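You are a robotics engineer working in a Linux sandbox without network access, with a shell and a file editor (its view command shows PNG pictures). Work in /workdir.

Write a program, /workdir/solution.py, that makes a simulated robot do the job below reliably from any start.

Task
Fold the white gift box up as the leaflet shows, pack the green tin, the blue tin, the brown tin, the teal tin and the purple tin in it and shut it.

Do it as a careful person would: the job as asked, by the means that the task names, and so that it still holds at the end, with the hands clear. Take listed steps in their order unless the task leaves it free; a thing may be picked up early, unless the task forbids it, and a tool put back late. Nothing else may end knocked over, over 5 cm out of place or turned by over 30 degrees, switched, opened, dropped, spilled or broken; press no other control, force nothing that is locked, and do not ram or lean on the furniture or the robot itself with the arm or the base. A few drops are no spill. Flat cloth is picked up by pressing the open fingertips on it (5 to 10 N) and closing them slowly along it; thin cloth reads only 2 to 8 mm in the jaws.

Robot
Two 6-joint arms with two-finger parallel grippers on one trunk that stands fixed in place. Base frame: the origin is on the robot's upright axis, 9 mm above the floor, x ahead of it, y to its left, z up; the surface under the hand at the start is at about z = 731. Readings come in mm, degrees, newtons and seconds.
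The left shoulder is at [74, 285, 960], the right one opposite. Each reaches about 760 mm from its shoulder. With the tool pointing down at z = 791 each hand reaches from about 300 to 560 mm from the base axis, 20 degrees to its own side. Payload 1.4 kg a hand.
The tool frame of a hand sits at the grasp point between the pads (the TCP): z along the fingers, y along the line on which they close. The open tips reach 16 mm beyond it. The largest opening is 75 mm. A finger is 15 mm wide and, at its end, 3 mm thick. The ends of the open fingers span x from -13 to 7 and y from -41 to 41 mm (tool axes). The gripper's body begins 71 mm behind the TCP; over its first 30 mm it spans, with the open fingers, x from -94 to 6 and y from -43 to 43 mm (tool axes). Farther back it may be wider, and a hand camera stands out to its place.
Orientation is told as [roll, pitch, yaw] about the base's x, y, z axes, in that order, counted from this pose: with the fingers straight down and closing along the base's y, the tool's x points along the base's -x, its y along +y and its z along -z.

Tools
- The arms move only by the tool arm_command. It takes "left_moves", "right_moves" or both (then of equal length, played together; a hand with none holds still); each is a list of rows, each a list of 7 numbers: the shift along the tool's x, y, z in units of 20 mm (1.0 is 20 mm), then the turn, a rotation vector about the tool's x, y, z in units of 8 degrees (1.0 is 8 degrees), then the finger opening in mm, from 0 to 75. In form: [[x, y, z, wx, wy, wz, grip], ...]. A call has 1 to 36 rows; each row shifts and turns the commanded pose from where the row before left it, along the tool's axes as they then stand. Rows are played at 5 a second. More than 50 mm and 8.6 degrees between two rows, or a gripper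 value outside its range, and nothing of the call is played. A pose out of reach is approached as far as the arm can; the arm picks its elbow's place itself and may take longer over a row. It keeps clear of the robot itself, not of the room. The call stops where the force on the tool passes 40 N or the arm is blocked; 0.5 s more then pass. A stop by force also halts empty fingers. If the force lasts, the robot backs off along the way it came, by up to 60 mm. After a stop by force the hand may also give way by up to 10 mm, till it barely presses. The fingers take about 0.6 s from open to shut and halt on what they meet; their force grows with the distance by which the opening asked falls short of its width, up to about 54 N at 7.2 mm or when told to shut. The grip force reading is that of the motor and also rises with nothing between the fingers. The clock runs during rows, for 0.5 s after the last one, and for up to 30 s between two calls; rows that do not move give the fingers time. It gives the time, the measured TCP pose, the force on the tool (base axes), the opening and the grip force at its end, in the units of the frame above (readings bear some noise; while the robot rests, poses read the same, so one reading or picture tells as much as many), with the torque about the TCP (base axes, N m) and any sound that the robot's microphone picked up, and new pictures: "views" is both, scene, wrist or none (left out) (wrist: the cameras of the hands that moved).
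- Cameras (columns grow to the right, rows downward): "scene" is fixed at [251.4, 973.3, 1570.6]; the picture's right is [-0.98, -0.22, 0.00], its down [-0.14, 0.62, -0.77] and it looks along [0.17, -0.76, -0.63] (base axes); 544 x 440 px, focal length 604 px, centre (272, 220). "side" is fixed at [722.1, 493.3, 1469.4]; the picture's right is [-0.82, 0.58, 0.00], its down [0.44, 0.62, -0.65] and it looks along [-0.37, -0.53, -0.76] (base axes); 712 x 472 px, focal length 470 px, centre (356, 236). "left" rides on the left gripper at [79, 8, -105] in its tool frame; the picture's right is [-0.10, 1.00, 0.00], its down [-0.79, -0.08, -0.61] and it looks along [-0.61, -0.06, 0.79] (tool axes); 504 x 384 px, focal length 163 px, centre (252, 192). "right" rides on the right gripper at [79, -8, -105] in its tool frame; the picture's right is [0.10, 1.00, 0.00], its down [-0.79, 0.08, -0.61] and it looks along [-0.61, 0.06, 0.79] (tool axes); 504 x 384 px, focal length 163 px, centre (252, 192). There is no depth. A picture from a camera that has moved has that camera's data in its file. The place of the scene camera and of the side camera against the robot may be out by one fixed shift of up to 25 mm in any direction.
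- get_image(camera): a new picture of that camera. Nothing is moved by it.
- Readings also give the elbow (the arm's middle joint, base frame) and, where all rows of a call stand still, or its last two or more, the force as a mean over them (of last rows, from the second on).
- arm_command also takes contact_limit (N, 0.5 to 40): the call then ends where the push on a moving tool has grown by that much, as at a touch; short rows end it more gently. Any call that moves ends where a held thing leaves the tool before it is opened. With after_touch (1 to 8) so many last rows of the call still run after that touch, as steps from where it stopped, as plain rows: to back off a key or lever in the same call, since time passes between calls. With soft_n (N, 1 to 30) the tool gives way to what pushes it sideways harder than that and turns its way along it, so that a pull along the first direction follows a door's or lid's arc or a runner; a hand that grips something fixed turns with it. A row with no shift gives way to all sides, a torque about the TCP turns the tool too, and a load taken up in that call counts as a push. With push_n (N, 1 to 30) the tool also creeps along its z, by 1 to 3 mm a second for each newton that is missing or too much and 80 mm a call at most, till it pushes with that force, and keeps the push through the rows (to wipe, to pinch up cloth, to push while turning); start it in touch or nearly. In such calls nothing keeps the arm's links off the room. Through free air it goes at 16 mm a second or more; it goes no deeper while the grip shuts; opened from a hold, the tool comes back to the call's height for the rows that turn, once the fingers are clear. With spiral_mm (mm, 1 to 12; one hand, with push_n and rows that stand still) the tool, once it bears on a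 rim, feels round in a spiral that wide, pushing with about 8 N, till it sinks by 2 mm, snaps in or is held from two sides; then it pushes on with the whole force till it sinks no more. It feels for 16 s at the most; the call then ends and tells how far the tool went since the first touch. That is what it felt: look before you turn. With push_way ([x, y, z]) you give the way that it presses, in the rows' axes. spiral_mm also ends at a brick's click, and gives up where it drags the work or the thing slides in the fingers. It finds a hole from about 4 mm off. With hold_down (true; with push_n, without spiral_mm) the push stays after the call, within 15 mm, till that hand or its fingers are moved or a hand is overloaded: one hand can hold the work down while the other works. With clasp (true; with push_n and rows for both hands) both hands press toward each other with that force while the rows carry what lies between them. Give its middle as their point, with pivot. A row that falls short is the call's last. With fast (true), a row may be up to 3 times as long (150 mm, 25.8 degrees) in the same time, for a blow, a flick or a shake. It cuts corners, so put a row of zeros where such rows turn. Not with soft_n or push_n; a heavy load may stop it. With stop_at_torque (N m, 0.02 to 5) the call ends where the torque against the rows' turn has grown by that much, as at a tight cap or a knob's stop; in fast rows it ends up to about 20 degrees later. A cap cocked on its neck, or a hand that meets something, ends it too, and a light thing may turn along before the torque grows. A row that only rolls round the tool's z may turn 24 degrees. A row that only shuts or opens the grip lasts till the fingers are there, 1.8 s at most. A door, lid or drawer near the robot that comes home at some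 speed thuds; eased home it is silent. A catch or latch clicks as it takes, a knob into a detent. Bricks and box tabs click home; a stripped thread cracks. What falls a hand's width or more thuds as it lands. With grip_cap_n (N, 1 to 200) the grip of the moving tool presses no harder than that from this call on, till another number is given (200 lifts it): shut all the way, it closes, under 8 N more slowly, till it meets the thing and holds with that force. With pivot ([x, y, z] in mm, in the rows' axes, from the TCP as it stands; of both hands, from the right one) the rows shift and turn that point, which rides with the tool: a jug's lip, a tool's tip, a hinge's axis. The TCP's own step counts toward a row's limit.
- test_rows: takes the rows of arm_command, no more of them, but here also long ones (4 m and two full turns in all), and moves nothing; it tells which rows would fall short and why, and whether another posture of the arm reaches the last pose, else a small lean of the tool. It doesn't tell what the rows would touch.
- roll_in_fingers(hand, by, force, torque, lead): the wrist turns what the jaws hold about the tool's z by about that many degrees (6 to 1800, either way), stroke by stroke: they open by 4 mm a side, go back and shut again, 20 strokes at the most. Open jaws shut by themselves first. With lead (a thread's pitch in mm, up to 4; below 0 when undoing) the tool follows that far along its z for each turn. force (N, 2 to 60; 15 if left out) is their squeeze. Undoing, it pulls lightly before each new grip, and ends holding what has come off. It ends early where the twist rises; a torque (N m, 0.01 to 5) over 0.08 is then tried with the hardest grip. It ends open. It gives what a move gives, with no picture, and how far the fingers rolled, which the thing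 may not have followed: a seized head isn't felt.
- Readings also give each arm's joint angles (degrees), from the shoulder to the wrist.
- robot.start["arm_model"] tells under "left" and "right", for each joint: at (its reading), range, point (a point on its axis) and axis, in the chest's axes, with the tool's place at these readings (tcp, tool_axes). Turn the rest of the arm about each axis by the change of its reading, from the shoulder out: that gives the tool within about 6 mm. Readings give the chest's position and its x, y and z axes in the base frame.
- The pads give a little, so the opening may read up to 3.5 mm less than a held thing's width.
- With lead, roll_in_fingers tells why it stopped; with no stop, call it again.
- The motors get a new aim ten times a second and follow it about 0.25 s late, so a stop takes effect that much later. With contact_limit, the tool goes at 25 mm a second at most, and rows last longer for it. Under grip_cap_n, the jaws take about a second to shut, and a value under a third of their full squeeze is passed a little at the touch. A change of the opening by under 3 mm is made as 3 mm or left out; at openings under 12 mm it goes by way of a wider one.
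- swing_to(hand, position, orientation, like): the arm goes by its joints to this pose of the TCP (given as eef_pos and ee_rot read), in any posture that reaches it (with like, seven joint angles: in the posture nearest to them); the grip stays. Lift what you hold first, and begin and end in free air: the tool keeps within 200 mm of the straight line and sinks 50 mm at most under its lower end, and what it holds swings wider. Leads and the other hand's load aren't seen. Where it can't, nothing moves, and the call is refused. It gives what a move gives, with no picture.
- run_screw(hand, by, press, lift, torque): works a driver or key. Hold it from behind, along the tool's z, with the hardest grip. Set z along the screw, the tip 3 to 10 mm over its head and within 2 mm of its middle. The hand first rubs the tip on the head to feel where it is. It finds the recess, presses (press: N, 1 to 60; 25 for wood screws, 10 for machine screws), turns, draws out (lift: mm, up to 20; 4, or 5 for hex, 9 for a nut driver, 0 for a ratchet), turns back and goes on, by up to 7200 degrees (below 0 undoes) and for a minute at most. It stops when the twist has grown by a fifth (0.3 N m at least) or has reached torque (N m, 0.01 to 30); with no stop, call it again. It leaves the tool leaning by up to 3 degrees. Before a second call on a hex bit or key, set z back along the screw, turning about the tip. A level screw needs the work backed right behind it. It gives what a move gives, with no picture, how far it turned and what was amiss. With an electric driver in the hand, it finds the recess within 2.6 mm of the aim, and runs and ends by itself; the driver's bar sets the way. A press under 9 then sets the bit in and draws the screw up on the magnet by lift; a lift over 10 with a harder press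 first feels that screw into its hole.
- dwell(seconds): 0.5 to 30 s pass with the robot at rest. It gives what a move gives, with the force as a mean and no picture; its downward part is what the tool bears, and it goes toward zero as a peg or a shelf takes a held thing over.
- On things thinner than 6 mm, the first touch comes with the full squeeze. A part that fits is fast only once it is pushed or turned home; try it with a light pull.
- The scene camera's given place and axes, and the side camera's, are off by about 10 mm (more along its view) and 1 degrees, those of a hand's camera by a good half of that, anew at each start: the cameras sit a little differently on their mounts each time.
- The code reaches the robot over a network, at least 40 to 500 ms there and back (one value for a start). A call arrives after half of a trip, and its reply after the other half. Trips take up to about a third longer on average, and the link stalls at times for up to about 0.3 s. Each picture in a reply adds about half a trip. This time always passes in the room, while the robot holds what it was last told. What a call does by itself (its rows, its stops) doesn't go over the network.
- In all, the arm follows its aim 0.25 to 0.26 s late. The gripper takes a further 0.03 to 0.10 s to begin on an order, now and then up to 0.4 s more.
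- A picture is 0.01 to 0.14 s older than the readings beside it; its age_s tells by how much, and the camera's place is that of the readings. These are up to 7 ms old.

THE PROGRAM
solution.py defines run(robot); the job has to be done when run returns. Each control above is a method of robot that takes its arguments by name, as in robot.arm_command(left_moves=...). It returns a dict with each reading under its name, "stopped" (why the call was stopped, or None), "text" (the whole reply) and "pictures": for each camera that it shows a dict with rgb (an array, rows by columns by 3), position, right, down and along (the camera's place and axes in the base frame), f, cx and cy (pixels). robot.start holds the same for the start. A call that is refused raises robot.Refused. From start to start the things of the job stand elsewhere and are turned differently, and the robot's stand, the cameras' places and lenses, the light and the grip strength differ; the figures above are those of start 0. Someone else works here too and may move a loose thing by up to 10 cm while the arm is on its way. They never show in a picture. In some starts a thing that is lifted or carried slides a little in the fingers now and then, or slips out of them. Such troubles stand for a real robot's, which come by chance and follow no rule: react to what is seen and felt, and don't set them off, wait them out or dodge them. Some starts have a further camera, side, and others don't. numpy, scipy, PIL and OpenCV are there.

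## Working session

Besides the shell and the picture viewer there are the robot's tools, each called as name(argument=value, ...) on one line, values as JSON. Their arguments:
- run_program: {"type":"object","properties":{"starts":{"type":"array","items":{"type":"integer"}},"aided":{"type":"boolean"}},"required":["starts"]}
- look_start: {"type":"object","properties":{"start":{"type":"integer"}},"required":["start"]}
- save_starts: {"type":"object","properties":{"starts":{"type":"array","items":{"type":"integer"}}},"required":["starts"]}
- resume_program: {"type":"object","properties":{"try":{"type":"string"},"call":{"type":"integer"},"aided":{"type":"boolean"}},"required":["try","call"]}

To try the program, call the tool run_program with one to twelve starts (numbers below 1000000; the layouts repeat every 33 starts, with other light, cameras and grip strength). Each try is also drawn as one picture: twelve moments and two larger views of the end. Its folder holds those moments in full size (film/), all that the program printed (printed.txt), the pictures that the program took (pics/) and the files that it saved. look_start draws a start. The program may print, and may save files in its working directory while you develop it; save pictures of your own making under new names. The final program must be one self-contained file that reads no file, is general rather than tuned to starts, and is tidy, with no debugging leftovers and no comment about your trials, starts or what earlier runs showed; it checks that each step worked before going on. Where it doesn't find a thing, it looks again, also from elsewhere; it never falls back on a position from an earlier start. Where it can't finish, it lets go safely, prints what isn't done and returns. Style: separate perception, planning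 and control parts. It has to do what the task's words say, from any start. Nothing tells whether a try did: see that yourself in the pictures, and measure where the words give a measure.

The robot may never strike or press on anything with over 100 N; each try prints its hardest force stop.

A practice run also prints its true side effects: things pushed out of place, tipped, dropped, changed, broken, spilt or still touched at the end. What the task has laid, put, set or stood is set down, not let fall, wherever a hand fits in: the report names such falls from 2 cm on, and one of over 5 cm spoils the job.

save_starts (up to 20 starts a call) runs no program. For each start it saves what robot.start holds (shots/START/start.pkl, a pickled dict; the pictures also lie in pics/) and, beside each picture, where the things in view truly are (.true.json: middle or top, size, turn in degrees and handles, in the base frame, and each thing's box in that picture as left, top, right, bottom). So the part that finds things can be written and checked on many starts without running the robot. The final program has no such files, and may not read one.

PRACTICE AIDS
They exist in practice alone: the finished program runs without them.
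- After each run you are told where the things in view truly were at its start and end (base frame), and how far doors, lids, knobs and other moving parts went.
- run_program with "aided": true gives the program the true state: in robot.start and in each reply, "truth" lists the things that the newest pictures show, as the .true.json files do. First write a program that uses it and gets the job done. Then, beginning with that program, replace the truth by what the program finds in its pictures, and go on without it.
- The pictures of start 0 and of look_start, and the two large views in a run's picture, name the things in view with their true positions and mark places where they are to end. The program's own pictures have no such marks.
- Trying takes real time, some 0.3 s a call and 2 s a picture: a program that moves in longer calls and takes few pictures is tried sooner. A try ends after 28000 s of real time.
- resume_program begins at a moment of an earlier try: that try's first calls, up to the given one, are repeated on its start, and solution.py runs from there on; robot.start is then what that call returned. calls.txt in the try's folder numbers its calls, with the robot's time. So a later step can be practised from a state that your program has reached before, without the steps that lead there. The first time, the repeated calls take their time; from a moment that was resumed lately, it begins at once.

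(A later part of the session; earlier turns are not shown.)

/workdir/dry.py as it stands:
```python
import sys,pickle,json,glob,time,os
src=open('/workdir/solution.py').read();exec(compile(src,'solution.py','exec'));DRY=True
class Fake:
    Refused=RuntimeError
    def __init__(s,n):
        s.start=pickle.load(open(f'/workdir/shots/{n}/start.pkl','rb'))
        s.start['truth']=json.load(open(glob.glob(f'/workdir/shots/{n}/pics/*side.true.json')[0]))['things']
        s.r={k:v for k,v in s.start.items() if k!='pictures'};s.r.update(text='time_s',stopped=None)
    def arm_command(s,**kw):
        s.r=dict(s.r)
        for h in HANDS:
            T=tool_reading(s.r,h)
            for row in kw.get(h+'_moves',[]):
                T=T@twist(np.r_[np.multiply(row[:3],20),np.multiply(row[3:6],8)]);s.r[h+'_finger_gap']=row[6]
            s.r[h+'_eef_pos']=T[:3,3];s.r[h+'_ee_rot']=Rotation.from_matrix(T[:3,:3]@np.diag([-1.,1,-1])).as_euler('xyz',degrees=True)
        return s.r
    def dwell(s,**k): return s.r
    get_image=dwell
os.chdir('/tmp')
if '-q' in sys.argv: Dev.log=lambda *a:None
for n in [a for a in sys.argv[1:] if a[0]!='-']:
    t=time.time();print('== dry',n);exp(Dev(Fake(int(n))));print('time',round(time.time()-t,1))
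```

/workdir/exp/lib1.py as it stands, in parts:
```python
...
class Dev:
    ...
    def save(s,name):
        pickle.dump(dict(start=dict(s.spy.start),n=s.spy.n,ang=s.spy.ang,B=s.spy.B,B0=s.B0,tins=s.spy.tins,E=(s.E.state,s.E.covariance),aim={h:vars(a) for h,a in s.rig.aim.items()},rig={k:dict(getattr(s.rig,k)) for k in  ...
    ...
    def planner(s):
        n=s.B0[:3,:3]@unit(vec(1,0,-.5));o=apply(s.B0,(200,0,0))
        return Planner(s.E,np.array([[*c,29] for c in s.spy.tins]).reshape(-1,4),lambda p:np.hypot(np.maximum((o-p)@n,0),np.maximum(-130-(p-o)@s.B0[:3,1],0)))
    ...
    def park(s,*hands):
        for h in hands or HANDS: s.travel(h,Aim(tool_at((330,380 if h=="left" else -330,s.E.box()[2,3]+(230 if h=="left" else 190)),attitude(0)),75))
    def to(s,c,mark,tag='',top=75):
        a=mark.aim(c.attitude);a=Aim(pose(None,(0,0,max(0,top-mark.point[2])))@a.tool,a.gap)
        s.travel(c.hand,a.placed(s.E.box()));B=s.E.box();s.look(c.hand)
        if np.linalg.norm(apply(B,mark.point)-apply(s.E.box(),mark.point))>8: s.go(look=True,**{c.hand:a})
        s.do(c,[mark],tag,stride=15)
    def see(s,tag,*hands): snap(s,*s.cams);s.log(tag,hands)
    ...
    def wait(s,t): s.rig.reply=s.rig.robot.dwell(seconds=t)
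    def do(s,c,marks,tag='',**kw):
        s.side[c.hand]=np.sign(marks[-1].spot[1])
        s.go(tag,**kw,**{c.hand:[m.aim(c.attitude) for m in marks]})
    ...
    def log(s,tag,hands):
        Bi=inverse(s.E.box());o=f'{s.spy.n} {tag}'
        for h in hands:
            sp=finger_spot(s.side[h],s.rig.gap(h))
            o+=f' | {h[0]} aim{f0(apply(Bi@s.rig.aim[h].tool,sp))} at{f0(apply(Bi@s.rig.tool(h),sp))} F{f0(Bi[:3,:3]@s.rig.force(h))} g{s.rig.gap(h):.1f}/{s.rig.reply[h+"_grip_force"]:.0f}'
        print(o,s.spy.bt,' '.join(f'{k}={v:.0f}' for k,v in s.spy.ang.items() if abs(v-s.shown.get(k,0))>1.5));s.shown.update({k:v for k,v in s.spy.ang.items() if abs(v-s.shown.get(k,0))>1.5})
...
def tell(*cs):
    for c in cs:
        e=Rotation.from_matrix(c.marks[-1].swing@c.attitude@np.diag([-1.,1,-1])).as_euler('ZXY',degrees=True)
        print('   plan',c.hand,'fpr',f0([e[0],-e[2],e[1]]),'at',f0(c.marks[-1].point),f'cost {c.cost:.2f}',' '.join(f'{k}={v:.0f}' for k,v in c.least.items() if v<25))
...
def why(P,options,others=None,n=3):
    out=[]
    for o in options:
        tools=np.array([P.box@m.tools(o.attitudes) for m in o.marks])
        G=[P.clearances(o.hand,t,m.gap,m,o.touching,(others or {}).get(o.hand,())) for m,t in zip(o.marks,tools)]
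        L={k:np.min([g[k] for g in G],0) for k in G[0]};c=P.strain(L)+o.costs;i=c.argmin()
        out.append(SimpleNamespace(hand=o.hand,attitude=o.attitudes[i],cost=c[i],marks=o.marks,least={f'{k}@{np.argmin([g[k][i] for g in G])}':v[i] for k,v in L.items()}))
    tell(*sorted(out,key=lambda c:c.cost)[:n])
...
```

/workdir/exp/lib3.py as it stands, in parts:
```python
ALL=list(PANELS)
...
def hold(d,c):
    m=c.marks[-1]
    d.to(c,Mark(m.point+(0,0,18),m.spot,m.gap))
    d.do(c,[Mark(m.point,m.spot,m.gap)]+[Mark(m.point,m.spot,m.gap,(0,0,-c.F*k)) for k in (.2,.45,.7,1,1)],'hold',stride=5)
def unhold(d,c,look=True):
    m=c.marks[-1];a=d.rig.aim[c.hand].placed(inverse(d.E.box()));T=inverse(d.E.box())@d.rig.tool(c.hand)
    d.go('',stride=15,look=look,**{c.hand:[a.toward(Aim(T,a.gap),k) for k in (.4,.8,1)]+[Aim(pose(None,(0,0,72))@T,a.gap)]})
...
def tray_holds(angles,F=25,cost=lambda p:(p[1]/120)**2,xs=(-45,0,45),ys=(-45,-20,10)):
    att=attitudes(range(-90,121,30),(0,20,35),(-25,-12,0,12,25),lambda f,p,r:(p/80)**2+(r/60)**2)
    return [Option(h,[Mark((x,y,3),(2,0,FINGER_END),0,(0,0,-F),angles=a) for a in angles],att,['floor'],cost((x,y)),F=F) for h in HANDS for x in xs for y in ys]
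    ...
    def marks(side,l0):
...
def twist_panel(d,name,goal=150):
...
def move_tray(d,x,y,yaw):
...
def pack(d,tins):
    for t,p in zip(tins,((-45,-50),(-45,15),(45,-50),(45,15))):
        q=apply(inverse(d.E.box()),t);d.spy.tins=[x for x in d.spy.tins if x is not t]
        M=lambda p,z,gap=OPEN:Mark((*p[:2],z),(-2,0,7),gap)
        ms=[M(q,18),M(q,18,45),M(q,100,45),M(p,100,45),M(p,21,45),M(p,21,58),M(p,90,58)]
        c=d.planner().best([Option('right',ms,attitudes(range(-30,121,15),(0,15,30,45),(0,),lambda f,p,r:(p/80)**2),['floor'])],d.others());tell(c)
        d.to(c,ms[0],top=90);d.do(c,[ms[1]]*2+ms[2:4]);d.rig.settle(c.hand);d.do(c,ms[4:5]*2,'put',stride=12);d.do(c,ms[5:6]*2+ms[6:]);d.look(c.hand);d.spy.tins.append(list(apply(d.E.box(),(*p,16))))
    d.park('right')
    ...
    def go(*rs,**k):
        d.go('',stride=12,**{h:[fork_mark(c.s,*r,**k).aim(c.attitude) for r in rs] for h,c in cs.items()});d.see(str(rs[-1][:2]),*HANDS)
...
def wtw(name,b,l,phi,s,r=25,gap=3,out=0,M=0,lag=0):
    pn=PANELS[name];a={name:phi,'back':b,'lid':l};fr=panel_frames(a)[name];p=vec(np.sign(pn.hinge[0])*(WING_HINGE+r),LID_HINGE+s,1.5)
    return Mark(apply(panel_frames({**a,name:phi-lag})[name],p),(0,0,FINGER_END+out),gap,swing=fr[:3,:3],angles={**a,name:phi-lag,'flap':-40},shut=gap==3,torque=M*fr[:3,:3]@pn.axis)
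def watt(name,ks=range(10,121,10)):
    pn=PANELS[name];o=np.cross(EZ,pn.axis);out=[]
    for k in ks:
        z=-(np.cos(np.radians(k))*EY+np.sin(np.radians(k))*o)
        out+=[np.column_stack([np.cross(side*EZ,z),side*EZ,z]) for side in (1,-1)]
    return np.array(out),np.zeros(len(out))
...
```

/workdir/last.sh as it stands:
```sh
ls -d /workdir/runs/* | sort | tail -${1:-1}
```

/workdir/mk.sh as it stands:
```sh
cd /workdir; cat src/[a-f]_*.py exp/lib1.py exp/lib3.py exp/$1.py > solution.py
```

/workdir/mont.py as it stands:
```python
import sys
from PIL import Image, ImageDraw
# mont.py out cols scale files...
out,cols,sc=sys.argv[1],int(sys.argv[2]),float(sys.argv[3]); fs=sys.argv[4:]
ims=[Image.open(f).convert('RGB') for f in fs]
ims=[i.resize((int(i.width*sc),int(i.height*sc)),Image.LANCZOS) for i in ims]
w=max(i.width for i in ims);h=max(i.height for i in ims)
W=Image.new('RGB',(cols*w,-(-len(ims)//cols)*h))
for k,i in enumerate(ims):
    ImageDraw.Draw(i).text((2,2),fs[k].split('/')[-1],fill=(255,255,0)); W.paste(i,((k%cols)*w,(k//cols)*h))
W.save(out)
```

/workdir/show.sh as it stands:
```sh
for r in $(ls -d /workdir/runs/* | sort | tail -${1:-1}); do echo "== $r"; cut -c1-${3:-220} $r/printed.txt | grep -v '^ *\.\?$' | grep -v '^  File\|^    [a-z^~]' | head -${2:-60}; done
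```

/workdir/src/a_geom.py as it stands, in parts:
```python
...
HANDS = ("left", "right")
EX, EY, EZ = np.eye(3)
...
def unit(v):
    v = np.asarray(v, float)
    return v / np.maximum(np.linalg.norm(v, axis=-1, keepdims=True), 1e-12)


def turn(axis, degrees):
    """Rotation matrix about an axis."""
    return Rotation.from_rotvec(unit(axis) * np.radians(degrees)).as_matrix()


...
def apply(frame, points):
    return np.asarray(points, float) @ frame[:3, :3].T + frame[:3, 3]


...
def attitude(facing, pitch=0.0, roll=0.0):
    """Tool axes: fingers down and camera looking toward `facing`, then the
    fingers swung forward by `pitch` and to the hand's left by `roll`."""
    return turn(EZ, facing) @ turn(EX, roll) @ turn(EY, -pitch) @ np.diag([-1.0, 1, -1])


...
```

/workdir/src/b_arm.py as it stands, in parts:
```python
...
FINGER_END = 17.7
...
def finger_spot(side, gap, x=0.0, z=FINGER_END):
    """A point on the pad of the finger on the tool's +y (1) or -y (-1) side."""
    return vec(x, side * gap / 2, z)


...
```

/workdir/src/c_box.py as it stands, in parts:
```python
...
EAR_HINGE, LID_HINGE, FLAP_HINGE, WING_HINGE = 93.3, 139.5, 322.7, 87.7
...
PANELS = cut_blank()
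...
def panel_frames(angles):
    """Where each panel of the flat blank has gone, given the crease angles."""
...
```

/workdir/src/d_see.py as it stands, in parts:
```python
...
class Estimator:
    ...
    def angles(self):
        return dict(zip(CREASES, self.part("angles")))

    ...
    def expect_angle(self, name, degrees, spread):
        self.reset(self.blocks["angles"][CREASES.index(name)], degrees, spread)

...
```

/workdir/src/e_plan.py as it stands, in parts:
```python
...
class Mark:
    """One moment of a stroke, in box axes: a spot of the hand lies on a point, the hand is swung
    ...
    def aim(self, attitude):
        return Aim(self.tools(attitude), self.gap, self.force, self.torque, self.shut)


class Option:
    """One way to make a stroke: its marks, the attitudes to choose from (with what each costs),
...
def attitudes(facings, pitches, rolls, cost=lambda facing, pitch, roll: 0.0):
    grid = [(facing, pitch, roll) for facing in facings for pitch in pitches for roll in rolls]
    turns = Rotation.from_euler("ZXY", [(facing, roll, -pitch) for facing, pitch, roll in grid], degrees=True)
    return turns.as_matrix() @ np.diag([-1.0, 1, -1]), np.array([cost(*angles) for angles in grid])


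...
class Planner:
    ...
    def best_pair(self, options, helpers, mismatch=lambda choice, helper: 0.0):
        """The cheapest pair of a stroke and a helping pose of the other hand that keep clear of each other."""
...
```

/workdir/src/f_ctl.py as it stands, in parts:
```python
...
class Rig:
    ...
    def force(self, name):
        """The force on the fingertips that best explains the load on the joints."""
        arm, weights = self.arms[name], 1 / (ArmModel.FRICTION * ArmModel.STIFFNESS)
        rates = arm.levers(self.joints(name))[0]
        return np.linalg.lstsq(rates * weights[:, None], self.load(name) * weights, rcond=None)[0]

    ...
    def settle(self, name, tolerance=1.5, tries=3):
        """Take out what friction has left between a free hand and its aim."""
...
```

```bash
cd /workdir && python3 - <<'E'
s=open('exp/lib3.py').read();s=s[:s.index('def watt')]
s+='''def watt(name,ks=range(10,41,5)):
    pn=PANELS[name];o=np.cross(EZ,pn.axis);out=[]
    for k in ks:
        z=-(np.cos(np.radians(k))*EY+np.sin(np.radians(k))*o);x=unit(-o-z*(-o@z))
        out+=[np.column_stack([x,np.cross(z,x),z])]
    return np.array(out),((np.array(ks)-28)/25)**2
def wopts(name,b,l,goal,dgs=(0,15,30),p0s=(0,25,50),s=150):
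    return [Option(h,[wtw(name,b,l,p0,s,gap=60,out=75,lag=p0),wtw(name,b,l,p0,s,gap=60,lag=p0)]+[wtw(name,b+.4*g,l+.6*g,p,s) for p,g in zip(np.linspace(p0,goal,5),np.linspace(0,dg,5))]+[wtw(name,b,l,95,s,gap=24,out=80)],watt(name),ALL,p0/100+(dg==0)*.2,dg=dg,p0=p0,s=s) for h in HANDS for p0 in p0s for dg in dgs]
def twist_wing(d,name,goal=158):
    A=d.E.angles();b,l=A['back'],A['lid'];opts=wopts(name,b,l,goal)
    try: c,hc=d.planner().best_pair(opts,tray_holds([{}],15,lambda p:0));tell(c,hc);print('   dg,p0,k',c.dg,c.p0,round(np.degrees(np.arccos(-c.attitude[1,2]))))
    except Trouble: why(d.planner(),opts);raise
    p0=c.p0;F=lambda p,g=0,**k:wtw(name,b+.4*g,l+.6*g,p,c.s,**k)
    hold(d,hc)
    d.to(c,c.marks[0]);d.do(c,c.marks[1:2],'',stride=12);d.rig.settle(c.hand)
    cl=[F(p0,gap=3.1+45*k,lag=p0*k) for k in np.linspace(1,.1,6)]+[F(p0)]*2
    ms=[F(p,g,M=.2) for p,g in zip(np.linspace(p0,goal,20),np.linspace(0,c.dg,20))]
    rel=[F(p,g) for p,g in zip(np.linspace(goal,95,8),np.linspace(c.dg,0,8))]+[F(95,gap=24),c.marks[-1]]
    d.do(c,cl,stride=12);d.see('shut',c.hand);d.do(c,ms);d.see('twist',c.hand);d.wait(10);d.do(c,rel);d.E.expect_angle(name,95,3)
    d.see('off',c.hand);d.park(c.hand);unhold(d,hc);d.park(hc.hand)
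'''
open('exp/lib3.py','w').write(s)
E
cat > exp/e27.py <<'E'
RESUME=('048_start5','back')
def exp(d):
    d.E.expect_angle('back',43,1);d.E.expect_angle('lid',20,1);d.cams=('left',)
    move_tray(d,380,-20,35)
    for n in ('wing+','wing-'): twist_wing(d,n)
    d.save('wings')
    move_tray(d,400,0,-15)
    twist_panel(d,'flap',120);d.E.expect_angle('flap',70,2);d.save('flap')
    pack(d,sorted(d.spy.tins)[:4]);d.see('end','left');d.save('packed')
E
./mk.sh e27; python3 dry.py -q 5
```

```text
== dry 5
   plan right fpr [-0 -0 0] at [-30 -93 18] cost 0.00 
   plan left fpr [-94 12 2] at [86 174 176] cost 0.54 reach=12 box=8
   plan right fpr [-90 -0 0] at [-45 -20 3] cost 0.03 box=15
   dg,p0,k 15 0 15
   plan left fpr [-86 12 -2] at [-86 174 176] cost 0.88 reach=15 box=8 trunk=20
   plan right fpr [-0 20 12] at [-45 -45 3] cost 0.14 box=14
   dg,p0,k 15 25 15
CKPT wings 277
   plan right fpr [-0 -0 0] at [-30 -93 18] cost 0.00 
   plan right fpr [-0 40 45] at [0 203 203] cost 1.22 reach@1=3 box@2=14
   plan right fpr [-0 40 45] at [-48 198 207] cost 1.57 reach@6=3 box@6=4
   plan left fpr [-0 40 45] at [0 203 203] cost 28.58 reach@6=-28 box@2=14Traceback (most recent call last):
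  File "/workdir/dry.py", line 22, in <module>
    t=time.time();print('== dry',n);exp(Dev(Fake(int(n))));print('time',round(time.time()-t,1))
                                    ~~~^^^^^^^^^^^^^^^^^^^
  File "solution.py", line 1440, in exp
  File "solution.py", line 1355, in twist_panel
  File "solution.py", line 891, in best_pair
Trouble: the two hands can't get there together
```

```bash
cd /workdir && sed -i "s/400,0,-15/410,0,-22/; s/'flap',120/'flap',112/; s/'flap',70/'flap',66/" exp/e27.py; ./mk.sh e27; python3 dry.py -q 5 | tail -12
```

```text
CKPT wings 277
   plan right fpr [-0 -0 0] at [-30 -93 18] cost 0.00 
   plan left fpr [-0 40 40] at [0 203 203] cost 0.17 reach=12 box=14
   plan right fpr [-0 -0 12] at [0 -45 3] cost 0.07 box=14
   dg,p0 4 0
CKPT flap 296
   plan right fpr [75 -0 0] at [-45 -50 90] cost 0.26 box=6
   plan right fpr [120 15 0] at [-45 15 90] cost 0.27 box=7 things=16
   plan right fpr [120 -0 0] at [45 -50 90] cost 0.16 reach=22 box=9 things=22
   plan right fpr [75 30 0] at [45 15 90] cost 0.37 reach=23 box=8 things=18
CKPT packed 325
time 3.6
```

resume_program(try="048_start5", call=240, aided=true)

```text
start 5: the program ran to its end; ended at 923 s after 123 calls; force stops 0; side effects: none; picture: runs/059_start5/film.png
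truly, at the start (base frame, mm): white gift box middle [378.0, 47.0, 739.0], turned -2.0 degrees; tin middle [264.0, -175.0, 750.0], turned 125.0 degrees; white gift box inside top [378.0, 49.0, 740.0], turned -2.0 degrees; tin middle [385.0, -234.0, 750.0], turned 14.0 degrees; tin middle [685.0, -129.0, 750.0], turned 140.0 degrees; tin middle [490.0, -208.0, 750.0], turned -169.0 degrees; tin middle [610.0, -216.0, 750.0], turned -102.0 degrees; white gift box left side middle [265.0, 51.0, 739.0], turned to 0.0 degrees (shut 90.0, open 0.0); white gift box left front ear middle [262.0, -69.0, 739.0], turned to 0.0 degrees (shut 90.0, open 0.0); white gift box left back ear middle [269.0, 169.0, 739.0], turned to 0.0 degrees (shut 90.0, open 0.0); white gift box front wall middle [375.0, -71.0, 739.0], turned to -0.0 degrees (shut 90.0, open 0.0); white gift box inner wall middle [373.0, -120.0, 739.0], turned to 0.0 degrees (shut 90.0, open 0.0); white gift box wall top middle [374.0, -96.0, 739.0], turned to 0.0 degrees (shut 90.0, open 0.0); white gift box back wall middle [382.0, 166.0, 739.0], turned to -0.0 degrees (shut 90.0, open 0.0); white gift box right side middle [491.0, 44.0, 739.0], turned to 0.0 degrees (shut 90.0, open 0.0); driftwood stick middle [289.0, -392.0, 746.0], turned -97.0 degrees
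truly, at the end (base frame, mm): white gift box middle [410.0, 0.0, 739.0], turned -22.0 degrees; tin middle [349.0, -30.0, 753.0], turned 124.0 degrees; white gift box inside top [410.0, 1.0, 740.0], turned -22.0 degrees; tin middle [374.0, 30.0, 753.0], turned 14.0 degrees; tin middle [685.0, -129.0, 750.0], turned 140.0 degrees; tin middle [434.0, -63.0, 753.0], turned -170.0 degrees; tin middle [458.0, -1.0, 753.0], turned -101.0 degrees; driftwood stick middle [289.0, -392.0, 746.0], turned -97.0 degrees; driftwood stick middle [347.0, -411.0, 746.0], turned -96.0 degrees; driftwood stick middle [409.0, -390.0, 746.0], turned -92.0 degrees; white gift box lid flap middle [506.0, 245.0, 913.0], turned to -4.5 degrees (shut 90.0, open 0.0); white gift box left lid wing middle [396.0, 200.0, 844.0], turned to 92.7 degrees (shut 90.0, open 0.0); driftwood stick middle [467.0, -428.0, 746.0], turned -100.0 degrees; white gift box wall top middle [375.0, -87.0, 782.0], turned to 79.9 degrees (shut 90.0, open 0.0); driftwood stick middle [528.0, -412.0, 746.0], turned -93.0 degrees; white gift box lid middle [480.0, 179.0, 831.0], turned to 18.1 degrees (shut 90.0, open 0.0)
truly, parts that move: white gift box left side turns from 90 (shut) to 0 (open) degrees: 0 at the start, 0 to 88.6 on the way, 88.5 at the end; white gift box left front ear turns from 90 (shut) to 0 (open) degrees: 0 at the start, 0 to 89.5 on the way, 89.5 at the end; white gift box left back ear turns from 90 (shut) to 0 (open) degrees: 0 at the start, 0 to 84.8 on the way, 82.2 at the end; white gift box front wall turns from 90 (shut) to 0 (open) degrees: -0 at the start, -0 to 89.4 on the way, 89.4 at the end; white gift box inner wall turns from 90 (shut) to 0 (open) degrees: 0 at the start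, 0 to 99 on the way, 99 at the end; white gift box wall top turns from 90 (shut) to 0 (open) degrees: 0 at the start, 0 to 83 on the way, 79.9 at the end; white gift box back wall turns from 90 (shut) to 0 (open) degrees: -0 at the start, -0 to 42.4 on the way, 31.6 at the end; white gift box right side turns from 90 (shut) to 0 (open) degrees: 0 at the start, 0 to 88.6 on the way, 88.6 at the end
                                                                                                                                                                                                                                                                                                                                                                                                                                                                                                                                                                                                                                                                                                                                                                                                                                                                                                                                                                                                                                                                                                                                                                                                                                                                                                                                                                                                                                                                                                                                                                                                                                                                                                                                                                                                                                                                                                                                                                                                                                                                              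                                                                                                                                                                                                                                                                                                                                                                                                                                                                                                                    .
```

```bash
cd /workdir && ./show.sh 1 70 170 | grep -v 'quality\|plan\|dg,p0\|hold\|put'
```

```text
== /workdir/runs/059_start5
248 moved | r aim[-32 -94 95] at[-31 -94 95] F[-0 0 -1] g39.6/0 [381 -16 739 35 0] rim=81
262 shut | l aim[113 198 163] at[111 197 163] F[-1 -2 -4] g2.0/55 [381 -16 739 35 0] 
265 twist | l aim[65 149 182] at[66 153 181] F[0 1 0] g2.0/56 [380 -16 739 36 0] lid=32 flap=-15 wing+=155
268 off | l aim[84 193 253] at[81 193 250] F[1 -0 -4] g24.1/0 [380 -16 739 36 0] back=37 flap=-5 wing+=93
285 shut | l aim[-110 189 168] at[-113 187 169] F[1 -2 -1] g2.0/56 [380 -16 739 36 0] back=41 wing-=22
287 twist | l aim[-65 150 182] at[-67 149 179] F[-1 0 -3] g2.0/56 [376 -16 739 37 0] wing-=155 lid=37 flap=-8
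290 off | l aim[-84 195 253] at[-88 192 244] F[0 -1 -9] g23.8/0 [376 -16 739 37 0] back ear-=82 back=32 flap=-5
CKPT wings 294
302 moved | r aim[-29 -93 95] at[-30 -91 93] F[-0 0 -1] g39.6/0 [410 -1 739 -22 0] lid=18 back ear+=82
311 in | l aim[-0 221 202] at[0 218 198] F[3 -1 -3] g60.4/0 [410 -1 739 -22 0] 
312 shut | l aim[-0 221 202] at[0 218 197] F[3 -1 -4] g0.0/38 [410 -1 739 -22 0] 
314 twist | l aim[-0 192 198] at[2 191 196] F[1 0 6] g0.0/38 [410 -1 739 -22 0] 
   meas flap=7>7.2 sc 0 q 0.72 t 0.1
320 off | l aim[-217 324 229] at[-214 320 229] F[0 0 -1] g74.6/0 [410 -1 739 -22 0] 
CKPT flap 323
363 end | l aim[-222 321 228] at[-218 317 229] F[0 0 -1] g74.6/0 [410 0 739 -22 0] 
CKPT packed 363
```

```bash
cd /workdir && cat >> exp/lib3.py <<'E'
def push_mark(b,l,r,F,out=0,gap=0,x=0):
    a=dict(back=b,lid=l);fr=panel_frames(a)['lid']
    return Mark(apply(fr,(x,LID_HINGE+r,-out)),(-1,-gap/2-1,FINGER_END),gap,F*fr[:3,2],angles=a)
def stop_mark(F,out=0,z=34,**a): return Mark((0,-98-out,z),(-1,1,FINGER_END),0,F*EY,angles=a)
def close(d):
    A=d.E.angles();b0,l0=round(A['back']),round(A['lid'])
    rows=[(b0,l0,165,0,22),(45,40,165,1),(55,45,100,1.7),(62,45,65,2.7),(68,45,45,3.8),(75,48,35,5),(80,54,35,5),(85,62,35,5),(90,72,35,5)]
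    ob=[Option('left',[push_mark(*r) for r in rows],attitudes([0],(0,15,30),(-50,)),['lid','back','flap'])]
    oa=[Option('right',[stop_mark(4,back=90,lid=72)],attitudes([0],(0,15,30),(50,)),['front','rim','inner','floor','front ear+','front ear-'])]
    try: c,hc=d.planner().best_pair(ob,oa);tell(c,hc)
    except Trouble: why(d.planner(),ob);why(d.planner(),oa);raise
    d.to(hc,stop_mark(0,15));d.do(hc,[stop_mark(0,1)]);d.rig.settle(hc.hand)
    d.to(c,c.marks[0]);d.save('ready')
    for r,m in list(zip(rows,c.marks))[1:]:
        d.go('',stride=12,left=[m.aim(c.attitude)],right=[stop_mark(max(0,-m.force[1]-1)).aim(hc.attitude)]);d.see(str(r),*HANDS);d.save('c%d'%r[0])
    return c,hc
E
cat > exp/e28.py <<'E'
RESUME=('059_start5','packed')
def exp(d):
    for k,v in {'back':32,'lid':18,'flap':-5,'wing+':93,'wing-':93}.items(): d.E.expect_angle(k,v,1)
    d.cams=('scene',)
    twist_panel(d,'flap',120);d.E.expect_angle('flap',70,2);d.save('flap')
    for k in('back','lid'): d.E.expect_angle(k,d.spy.ang[k],1)
    d.cams=('scene','right')
    close(d)
E
./mk.sh e28; python3 dry.py -q 5 | grep -v CKPT
```

```text
== dry 5
   plan left fpr [0 40 32] at [0 244 175] cost 0.08 reach=18 box=14
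   plan right fpr [90 20 0] at [0 -20 3] cost 0.23 things=11
   dg,p0 4 0
   plan left fpr [-0 30 -50] at [0 64 57] cost 0.01 
   plan right fpr [-0 -0 50] at [0 -98 34] cost 0.02 box=18
time 1.3
```

resume_program(try="059_start5", call=363, aided=true)

```text
start 5: the program ran to its end; ended at 1011 s after 55 calls; force stops 0; side effects: glass box lid is still touched; glass box flap is still touched; picture: runs/060_start5/film.png
truly, at the start (base frame, mm): white gift box middle [378.0, 47.0, 739.0], turned -2.0 degrees; tin middle [264.0, -175.0, 750.0], turned 125.0 degrees; white gift box inside top [378.0, 49.0, 740.0], turned -2.0 degrees; tin middle [385.0, -234.0, 750.0], turned 14.0 degrees; tin middle [685.0, -129.0, 750.0], turned 140.0 degrees; tin middle [490.0, -208.0, 750.0], turned -169.0 degrees; tin middle [610.0, -216.0, 750.0], turned -102.0 degrees; white gift box left side middle [265.0, 51.0, 739.0], turned to 0.0 degrees (shut 90.0, open 0.0); white gift box left front ear middle [262.0, -69.0, 739.0], turned to 0.0 degrees (shut 90.0, open 0.0); white gift box left back ear middle [269.0, 169.0, 739.0], turned to 0.0 degrees (shut 90.0, open 0.0); white gift box front wall middle [375.0, -71.0, 739.0], turned to -0.0 degrees (shut 90.0, open 0.0); white gift box inner wall middle [373.0, -120.0, 739.0], turned to 0.0 degrees (shut 90.0, open 0.0); white gift box wall top middle [374.0, -96.0, 739.0], turned to 0.0 degrees (shut 90.0, open 0.0); white gift box back wall middle [382.0, 166.0, 739.0], turned to -0.0 degrees (shut 90.0, open 0.0); white gift box right side middle [491.0, 44.0, 739.0], turned to 0.0 degrees (shut 90.0, open 0.0); driftwood stick middle [289.0, -392.0, 746.0], turned -97.0 degrees
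truly, at the end (base frame, mm): white gift box middle [412.0, 5.0, 739.0], turned -21.0 degrees; white gift box inside top [412.0, 7.0, 740.0], turned -21.0 degrees; tin middle [376.0, 35.0, 753.0], turned 14.0 degrees; tin middle [685.0, -129.0, 750.0], turned 140.0 degrees; tin middle [436.0, -59.0, 753.0], turned -170.0 degrees; tin middle [460.0, 4.0, 753.0], turned -101.0 degrees; white gift box wall top middle [378.0, -82.0, 782.0], turned to 79.8 degrees (shut 90.0, open 0.0); white gift box lid flap middle [378.0, -82.0, 793.0], turned to 67.7 degrees (shut 90.0, open 0.0); white gift box front wall middle [377.0, -85.0, 760.0], turned to 89.4 degrees (shut 90.0, open 0.0); white gift box inner wall middle [379.0, -78.0, 762.0], turned to 99.0 degrees (shut 90.0, open 0.0); white gift box back wall middle [447.0, 95.0, 760.0], turned to 90.6 degrees (shut 90.0, open 0.0); white gift box lid middle [414.0, 10.0, 795.0], turned to 81.2 degrees (shut 90.0, open 0.0); white gift box left lid wing middle [332.0, 37.0, 779.0], turned to 92.7 degrees (shut 90.0, open 0.0); white gift box left side middle [326.0, 39.0, 760.0], turned to 88.5 degrees (shut 90.0, open 0.0); white gift box right lid wing middle [492.0, -26.0, 779.0], turned to 92.8 degrees (shut 90.0, open 0.0); white gift box right side middle [498.0, -28.0, 760.0], turned to 88.6 degrees (shut 90.0, open 0.0)
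truly, parts that move: white gift box left side turns from 90 (shut) to 0 (open) degrees: 0 at the start, 0 to 88.6 on the way, 88.5 at the end; white gift box left front ear turns from 90 (shut) to 0 (open) degrees: 0 at the start, 0 to 0 on the way, 0 at the end; white gift box left back ear turns from 90 (shut) to 0 (open) degrees: 0 at the start, 0 to 90.1 on the way, 90.1 at the end; white gift box front wall turns from 90 (shut) to 0 (open) degrees: -0 at the start, -0 to 89.5 on the way, 89.4 at the end; white gift box inner wall turns from 90 (shut) to 0 (open) degrees: 0 at the start, 0 to 99 on the way, 99 at the end; white gift box wall top turns from 90 (shut) to 0 (open) degrees: 0 at the start, 0 to 83 on the way, 79.8 at the end; white gift box back wall turns from 90 (shut) to 0 (open) degrees: -0 at the start, -0 to 90.6 on the way, 90.6 at the end; white gift box right side turns from 90 (shut) to 0 (open) degrees: 0 at the start, 0 to 88.6 on the way, 88.6 at the end
                                                                                                                                                                                                                                                                                                                                                                                                                                                                                                                                                                                                                                                                                                                                                                                                                                                                                                                                                                                                                                                                                                                                                                                                                                                                                                                                                                                                                                                      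                                                                                                                                                                                                                                                                                                                                                                                                                                                                                                                                                                                                                                                                                                                                                                                                                                                                                                                                                                                                                                                                                                                                            .
```

```bash
cd /workdir && ./show.sh 1 70 250 | grep -v 'quality\|plan\|dg,p0\|hold\|put'; python3 mont.py v/m.png 4 0.8 $(ls $(./last.sh)/pics/*right.png | tail -8)
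```

```text
== /workdir/runs/060_start5
371 in | l aim[0 258 174] at[0 255 173] F[2 -0 -2] g59.4/0 [410 0 739 -22 0] 
372 shut | l aim[0 258 174] at[0 255 171] F[2 -1 -2] g2.0/56 [410 0 739 -22 0] flap=2
374 twist | l aim[0 228 175] at[-1 227 174] F[0 -0 5] g2.0/56 [410 0 739 -22 0] lid=23 flap=121
   meas flap=12>12.0 sc 0 q 0.86 t 0.1
380 off | l aim[-219 321 228] at[-217 318 230] F[0 1 0] g74.9/0 [410 0 739 -22 0] lid=19 flap=72
CKPT flap 383
CKPT ready 394
397 (45, 40, 165, 1) | l aim[-1 143 195] at[-3 137 192] F[1 -1 -2] g0.0/43 | r aim[-1 -99 33] at[-2 -99 34] F[0 2 -1] g0.0/44 [411 4 739 -22 0] back=59 lid=26
CKPT c45 397
400 (55, 45, 100, 1.7) | l aim[-1 106 134] at[-4 98 131] F[1 -0 -2] g0.0/42 | r aim[-1 -99 33] at[-3 -98 34] F[0 2 -1] g0.0/43 [411 4 739 -22 0] back ear-=88 back=71 lid=29 back ear+=88
CKPT c55 400
403 (62, 45, 65, 2.7) | l aim[-1 99 101] at[-6 91 96] F[1 0 -1] g0.0/43 | r aim[-1 -99 33] at[-4 -98 33] F[-0 2 -2] g0.0/43 [411 4 739 -21 0] back=80
CKPT c62 403
406 (68, 45, 45, 3.8) | l aim[-1 97 82] at[-8 83 80] F[1 0 -0] g0.0/43 | r aim[-1 -99 33] at[-4 -97 35] F[-0 1 -1] g0.0/43 [412 5 739 -21 0] back=86 lid=36
CKPT c68 406
409 (75, 48, 35, 5) | l aim[-1 90 72] at[-8 75 72] F[1 1 1] g0.0/43 | r aim[-1 -99 33] at[-3 -97 35] F[0 1 -2] g0.0/43 [412 5 739 -21 0] back ear-=90 back=91 lid=47 back ear+=90
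CKPT c75 409
412 (80, 54, 35, 5) | l aim[-1 81 69] at[-8 70 65] F[0 1 2] g0.0/43 | r aim[-1 -99 33] at[-3 -97 35] F[0 1 -2] g0.0/43 [412 5 739 -21 0] lid=61
CKPT c80 412
415 (85, 62, 35, 5) | l aim[-1 72 64] at[-7 66 55] F[1 1 2] g0.0/43 | r aim[-1 -99 33] at[-3 -96 35] F[-0 2 -2] g0.0/42 [412 5 739 -21 0] lid=80
CKPT c85 415
418 (90, 72, 35, 5) | l aim[-1 64 56] at[-6 66 53] F[-2 4 6] g0.0/42 | r aim[-1 -99 33] at[-2 -98 35] F[0 2 -1] g0.0/43 [412 5 739 -21 0] flap=68
CKPT c90 418
```

View /workdir/v/m.png

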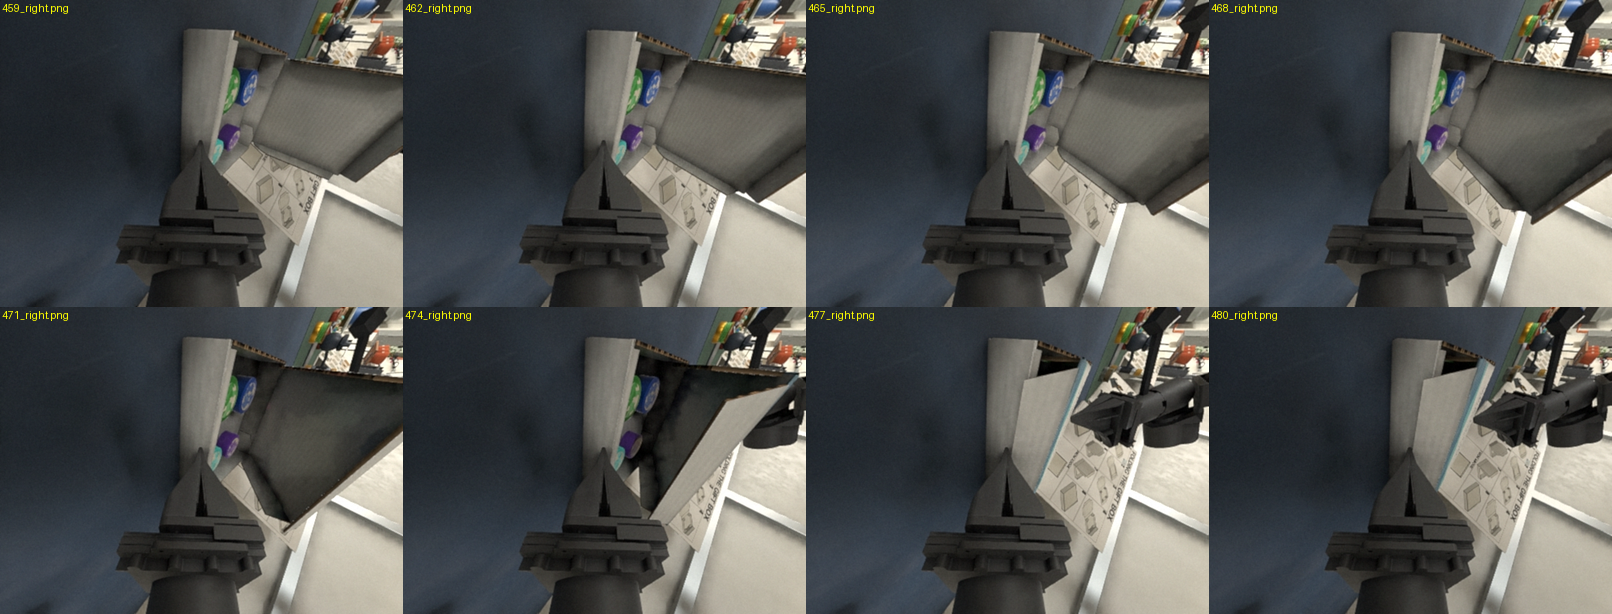

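```bash
cd /workdir && python3 - <<'E'
s=open('exp/lib3.py').read();s=s[:s.index('def push_mark')]
s+='''def push_mark(b,l,r,F,gap=0,out=0,H=0,x=0):
    a=dict(back=b,lid=l);fr=panel_frames(a)['lid']
    return Mark(apply(fr,(x,LID_HINGE+r,-out)),(-1,-gap/2-1,FINGER_END),gap,F*fr[:3,2]-H*EY,angles=a)
def guide_mark(l,dd,gap,lean=30,H=0,V=1,x=0):
    a=dict(back=90,lid=l);fr=panel_frames(a)['lid']
    return Mark(apply(fr,(x,FLAP_HINGE-dd,0)),finger_spot(1,gap,-1),gap,(0,H,-V),turn(EX,lean),a)
def close(d,H=6):
    A=d.E.angles();b0,l0=round(A['back']),round(A['lid'])
    rows=[(b0,l0,165,0,0,22),(60,26,165,.5),(72,30,100,1,30),(82,32,60,1.5,50),(90,42,42,2,50),(90,55,40,3,50)]
    ob=[Option('left',[push_mark(*r) for r in rows],attitudes([0],(0,15,30),(-50,)),['lid','back','flap'])]
    oa=[Option('right',[guide_mark(*r) for r in ((35,30,70),(73,25,30),(90,25,60,0))],attitudes([0],(0,15,30),(0,),lambda f,p,r:(p/40)**2),ALL)]
    try: c,a=d.planner().best_pair(ob,oa);tell(c,a)
    except Trouble: why(d.planner(),ob);why(d.planner(),oa);raise
    d.to(c,c.marks[0])
    for r,m in list(zip(rows,c.marks))[1:]: d.do(c,[m],stride=12);d.log(str(r),['left'])
    d.E.expect_angle('back',90,2);d.E.expect_angle('lid',55,8)
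    d.to(a,guide_mark(35,30,70,V=0));d.save('held')
    def go(tag,*rs):
        ms=[guide_mark(*r) for r in rs];d.side['right']=1
        d.go('',stride=10,right=[m.aim(a.attitude) for m in ms],left=[push_mark(90,55,40,0,50,H=m.force[1]).aim(c.attitude) for m in ms]);d.see(tag,*HANDS)
    d.do(a,[guide_mark(l,30,70) for l in (50,60,66)],stride=12)
    go('down',(72,28,70))
    go('flap',*np.linspace((72,28,70,30,0),(72,25,32,30,H),8))
    go('in',(84,25,32,30,H,2))
    go('roll',(85,25,36,15,0,2),(86,25,60,0,0,2),(90,25,60,0,0,2))
    for V in (5,10,15): go('press',(90,25,60,0,0,V))
    d.wait(10);d.save('pressed')
    go('off',(90,25,60,0,0,0),(70,25,60,0,0,0));d.do(c,[push_mark(90,55,40,0,50,40)]);d.park();d.wait(20);d.see('end','left')
'''
open('exp/lib3.py','w').write(s)
E
cat > exp/e28.py <<'E'
RESUME=('060_start5','flap')
def exp(d):
    for k,v in {'back':32,'lid':19,'flap':72,'wing+':93,'wing-':93}.items(): d.E.expect_angle(k,v,1)
    d.cams=('right',)
    close(d)
E
./mk.sh e28; python3 dry.py -q 5 | grep -v CKPT
```

```text
== dry 5
   plan left fpr [-0 30 -50] at [0 65 69] cost 0.01 box=24
   plan right fpr [-0 -0 0] at [0 -62 46] cost 0.03 box=21 things=22
time 1.0
```

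resume_program(try="060_start5", call=383, aided=true)

```text
start 5: the program ran to its end; ended at 1074 s after 37 calls; force stops 0; side effects: none; picture: runs/061_start5/film.png
truly, at the start (base frame, mm): white gift box middle [378.0, 47.0, 739.0], turned -2.0 degrees; tin middle [264.0, -175.0, 750.0], turned 125.0 degrees; white gift box inside top [378.0, 49.0, 740.0], turned -2.0 degrees; tin middle [385.0, -234.0, 750.0], turned 14.0 degrees; tin middle [685.0, -129.0, 750.0], turned 140.0 degrees; tin middle [490.0, -208.0, 750.0], turned -169.0 degrees; tin middle [610.0, -216.0, 750.0], turned -102.0 degrees; white gift box left side middle [265.0, 51.0, 739.0], turned to 0.0 degrees (shut 90.0, open 0.0); white gift box left front ear middle [262.0, -69.0, 739.0], turned to 0.0 degrees (shut 90.0, open 0.0); white gift box left back ear middle [269.0, 169.0, 739.0], turned to 0.0 degrees (shut 90.0, open 0.0); white gift box front wall middle [375.0, -71.0, 739.0], turned to -0.0 degrees (shut 90.0, open 0.0); white gift box inner wall middle [373.0, -120.0, 739.0], turned to 0.0 degrees (shut 90.0, open 0.0); white gift box wall top middle [374.0, -96.0, 739.0], turned to 0.0 degrees (shut 90.0, open 0.0); white gift box back wall middle [382.0, 166.0, 739.0], turned to -0.0 degrees (shut 90.0, open 0.0); white gift box right side middle [491.0, 44.0, 739.0], turned to 0.0 degrees (shut 90.0, open 0.0); driftwood stick middle [289.0, -392.0, 746.0], turned -97.0 degrees
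truly, at the end (base frame, mm): white gift box middle [403.0, -20.0, 739.0], turned -19.0 degrees; tin middle [344.0, -51.0, 753.0], turned 127.0 degrees; white gift box inside top [404.0, -19.0, 740.0], turned -19.0 degrees; tin middle [366.0, 9.0, 753.0], turned 16.0 degrees; tin middle [685.0, -129.0, 750.0], turned 140.0 degrees; tin middle [431.0, -81.0, 753.0], turned -167.0 degrees; tin middle [452.0, -18.0, 753.0], turned -98.0 degrees; driftwood stick middle [289.0, -392.0, 746.0], turned -97.0 degrees; driftwood stick middle [347.0, -411.0, 746.0], turned -96.0 degrees; driftwood stick middle [409.0, -390.0, 746.0], turned -92.0 degrees; driftwood stick middle [467.0, -428.0, 746.0], turned -100.0 degrees; white gift box wall top middle [372.0, -109.0, 782.0], turned to 79.9 degrees (shut 90.0, open 0.0); white gift box front wall middle [371.0, -112.0, 760.0], turned to 89.4 degrees (shut 90.0, open 0.0); white gift box inner wall middle [374.0, -105.0, 762.0], turned to 99.0 degrees (shut 90.0, open 0.0); driftwood stick middle [528.0, -412.0, 746.0], turned -93.0 degrees; drag knob middle [327.0, 603.0, 747.0], turned -94.0 degrees
truly, parts that move: white gift box left side turns from 90 (shut) to 0 (open) degrees: 0 at the start, 0 to 88.9 on the way, 88.9 at the end; white gift box left front ear turns from 90 (shut) to 0 (open) degrees: 0 at the start, 0 to 89.5 on the way, 89.5 at the end; white gift box left back ear turns from 90 (shut) to 0 (open) degrees: 0 at the start, 0 to 90 on the way, 89.1 at the end; white gift box front wall turns from 90 (shut) to 0 (open) degrees: -0 at the start, -0 to 89.4 on the way, 89.4 at the end; white gift box inner wall turns from 90 (shut) to 0 (open) degrees: 0 at the start, 0 to 99 on the way, 99 at the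 end; white gift box wall top turns from 90 (shut) to 0 (open) degrees: 0 at the start, 0 to 79.9 on the way, 79.9 at the end; white gift box back wall turns from 90 (shut) to 0 (open) degrees: -0 at the start, -0 to 90.6 on the way, 84.3 at the end; white gift box right side turns from 90 (shut) to 0 (open) degrees: 0 at the start, 0 to 88.6 on the way, 88.6 at the end
                                                                                                                                                                                                                                                                                                                                                                                                                                                                                                                                                                                                                                                                                                                                                                                                                                                                                                                                                                                                                                                                                                                                                                                                                                                                                                                                                                                                                                                                                                                                                                                                                                                                                                                                                                                                                                                                                                                                                                                                                                                                                                           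                                                                                                                                                                                                                                                                                                                                                                                                                                                                                       .
```

```bash
cd /workdir && ./show.sh 1 70 250 | grep -v 'quality\|plan\|dg,p0\|hold\|put'; python3 mont.py v/m.png 5 0.65 $(ls $(./last.sh)/pics/*right.png | tail -10)
```

```text
== /workdir/runs/061_start5
388 (60, 26, 165, 0.5) | l aim[-1 131 202] at[-1 127 198] F[2 -1 -2] g0.0/44 [410 0 739 -22 0] back ear-=87 back=61 lid=26 back ear+=87
389 (72, 30, 100, 1, 30) | l aim[-1 91 139] at[0 87 135] F[2 -1 -2] g30.0/0 [410 0 739 -22 0] back=74 lid=31
390 (82, 32, 60, 1.5, 50) | l aim[-1 80 98] at[1 76 95] F[1 0 -1] g50.2/0 [410 0 739 -22 0] back ear-=89 back=84 lid=37 back ear+=89
391 (90, 42, 42, 2, 50) | l aim[-1 70 76] at[1 67 76] F[0 1 1] g50.2/1 [410 0 739 -22 0] back=91 lid=46
392 (90, 55, 40, 3, 50) | l aim[-1 65 68] at[2 66 69] F[-1 3 3] g50.2/2 [410 0 739 -22 0] lid=55
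CKPT held 395
398 down | l aim[-1 65 68] at[0 65 61] F[1 -1 -2] g49.8/0 | r aim[-1 -51 94] at[-3 -47 93] F[-0 2 -0] g70.0/1 [410 -1 739 -22 0] lid=71
   !! 399 ['stopped in row 8 (right hand): the held thing left the tool; the commanded pose is now the']
401 flap | l aim[-1 65 68] at[-1 54 72] F[1 3 -0] g50.2/1 | r aim[-1 -54 94] at[4 -21 122] F[-0 -0 3] g30.4/4 [407 -15 739 -19 0] back=89 lid=55 flap=141
403 in | l aim[-1 65 68] at[-2 53 72] F[2 3 -0] g50.2/1 | r aim[-1 -61 63] at[5 -32 88] F[-0 -1 4] g32.3/4 [407 -15 739 -19 0] lid=71 flap=152
405 roll | l aim[-1 65 68] at[-2 61 68] F[-0 -0 1] g49.8/0 | r aim[-1 -62 46] at[2 -56 48] F[0 1 3] g60.1/1 [403 -20 739 -19 0] back=91 lid=89 flap=92
407 press | l aim[-1 65 68] at[-2 61 68] F[-0 -0 1] g49.8/0 | r aim[-1 -62 46] at[1 -56 48] F[0 0 6] g60.1/0 [403 -20 739 -19 0] 
409 press | l aim[-1 65 68] at[-2 61 68] F[-0 -0 1] g49.8/0 | r aim[-1 -62 46] at[2 -56 48] F[0 0 11] g60.1/0 [403 -20 739 -19 0] 
411 press | l aim[-1 65 68] at[-2 61 68] F[-0 -0 1] g49.8/0 | r aim[-1 -62 46] at[2 -56 48] F[0 0 16] g60.1/0 [403 -20 739 -19 0] 
CKPT pressed 412
414 off | l aim[-1 65 68] at[-2 61 68] F[-0 -0 1] g49.8/0 | r aim[-1 -52 100] at[-2 -50 99] F[-0 0 -2] g60.1/0 [403 -20 739 -19 0] back=84 lid=74 flap=84
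420 end | l aim[-205 289 228] at[-205 291 227] F[-0 -0 -1] g74.9/0 [403 -20 739 -19 0] 
```

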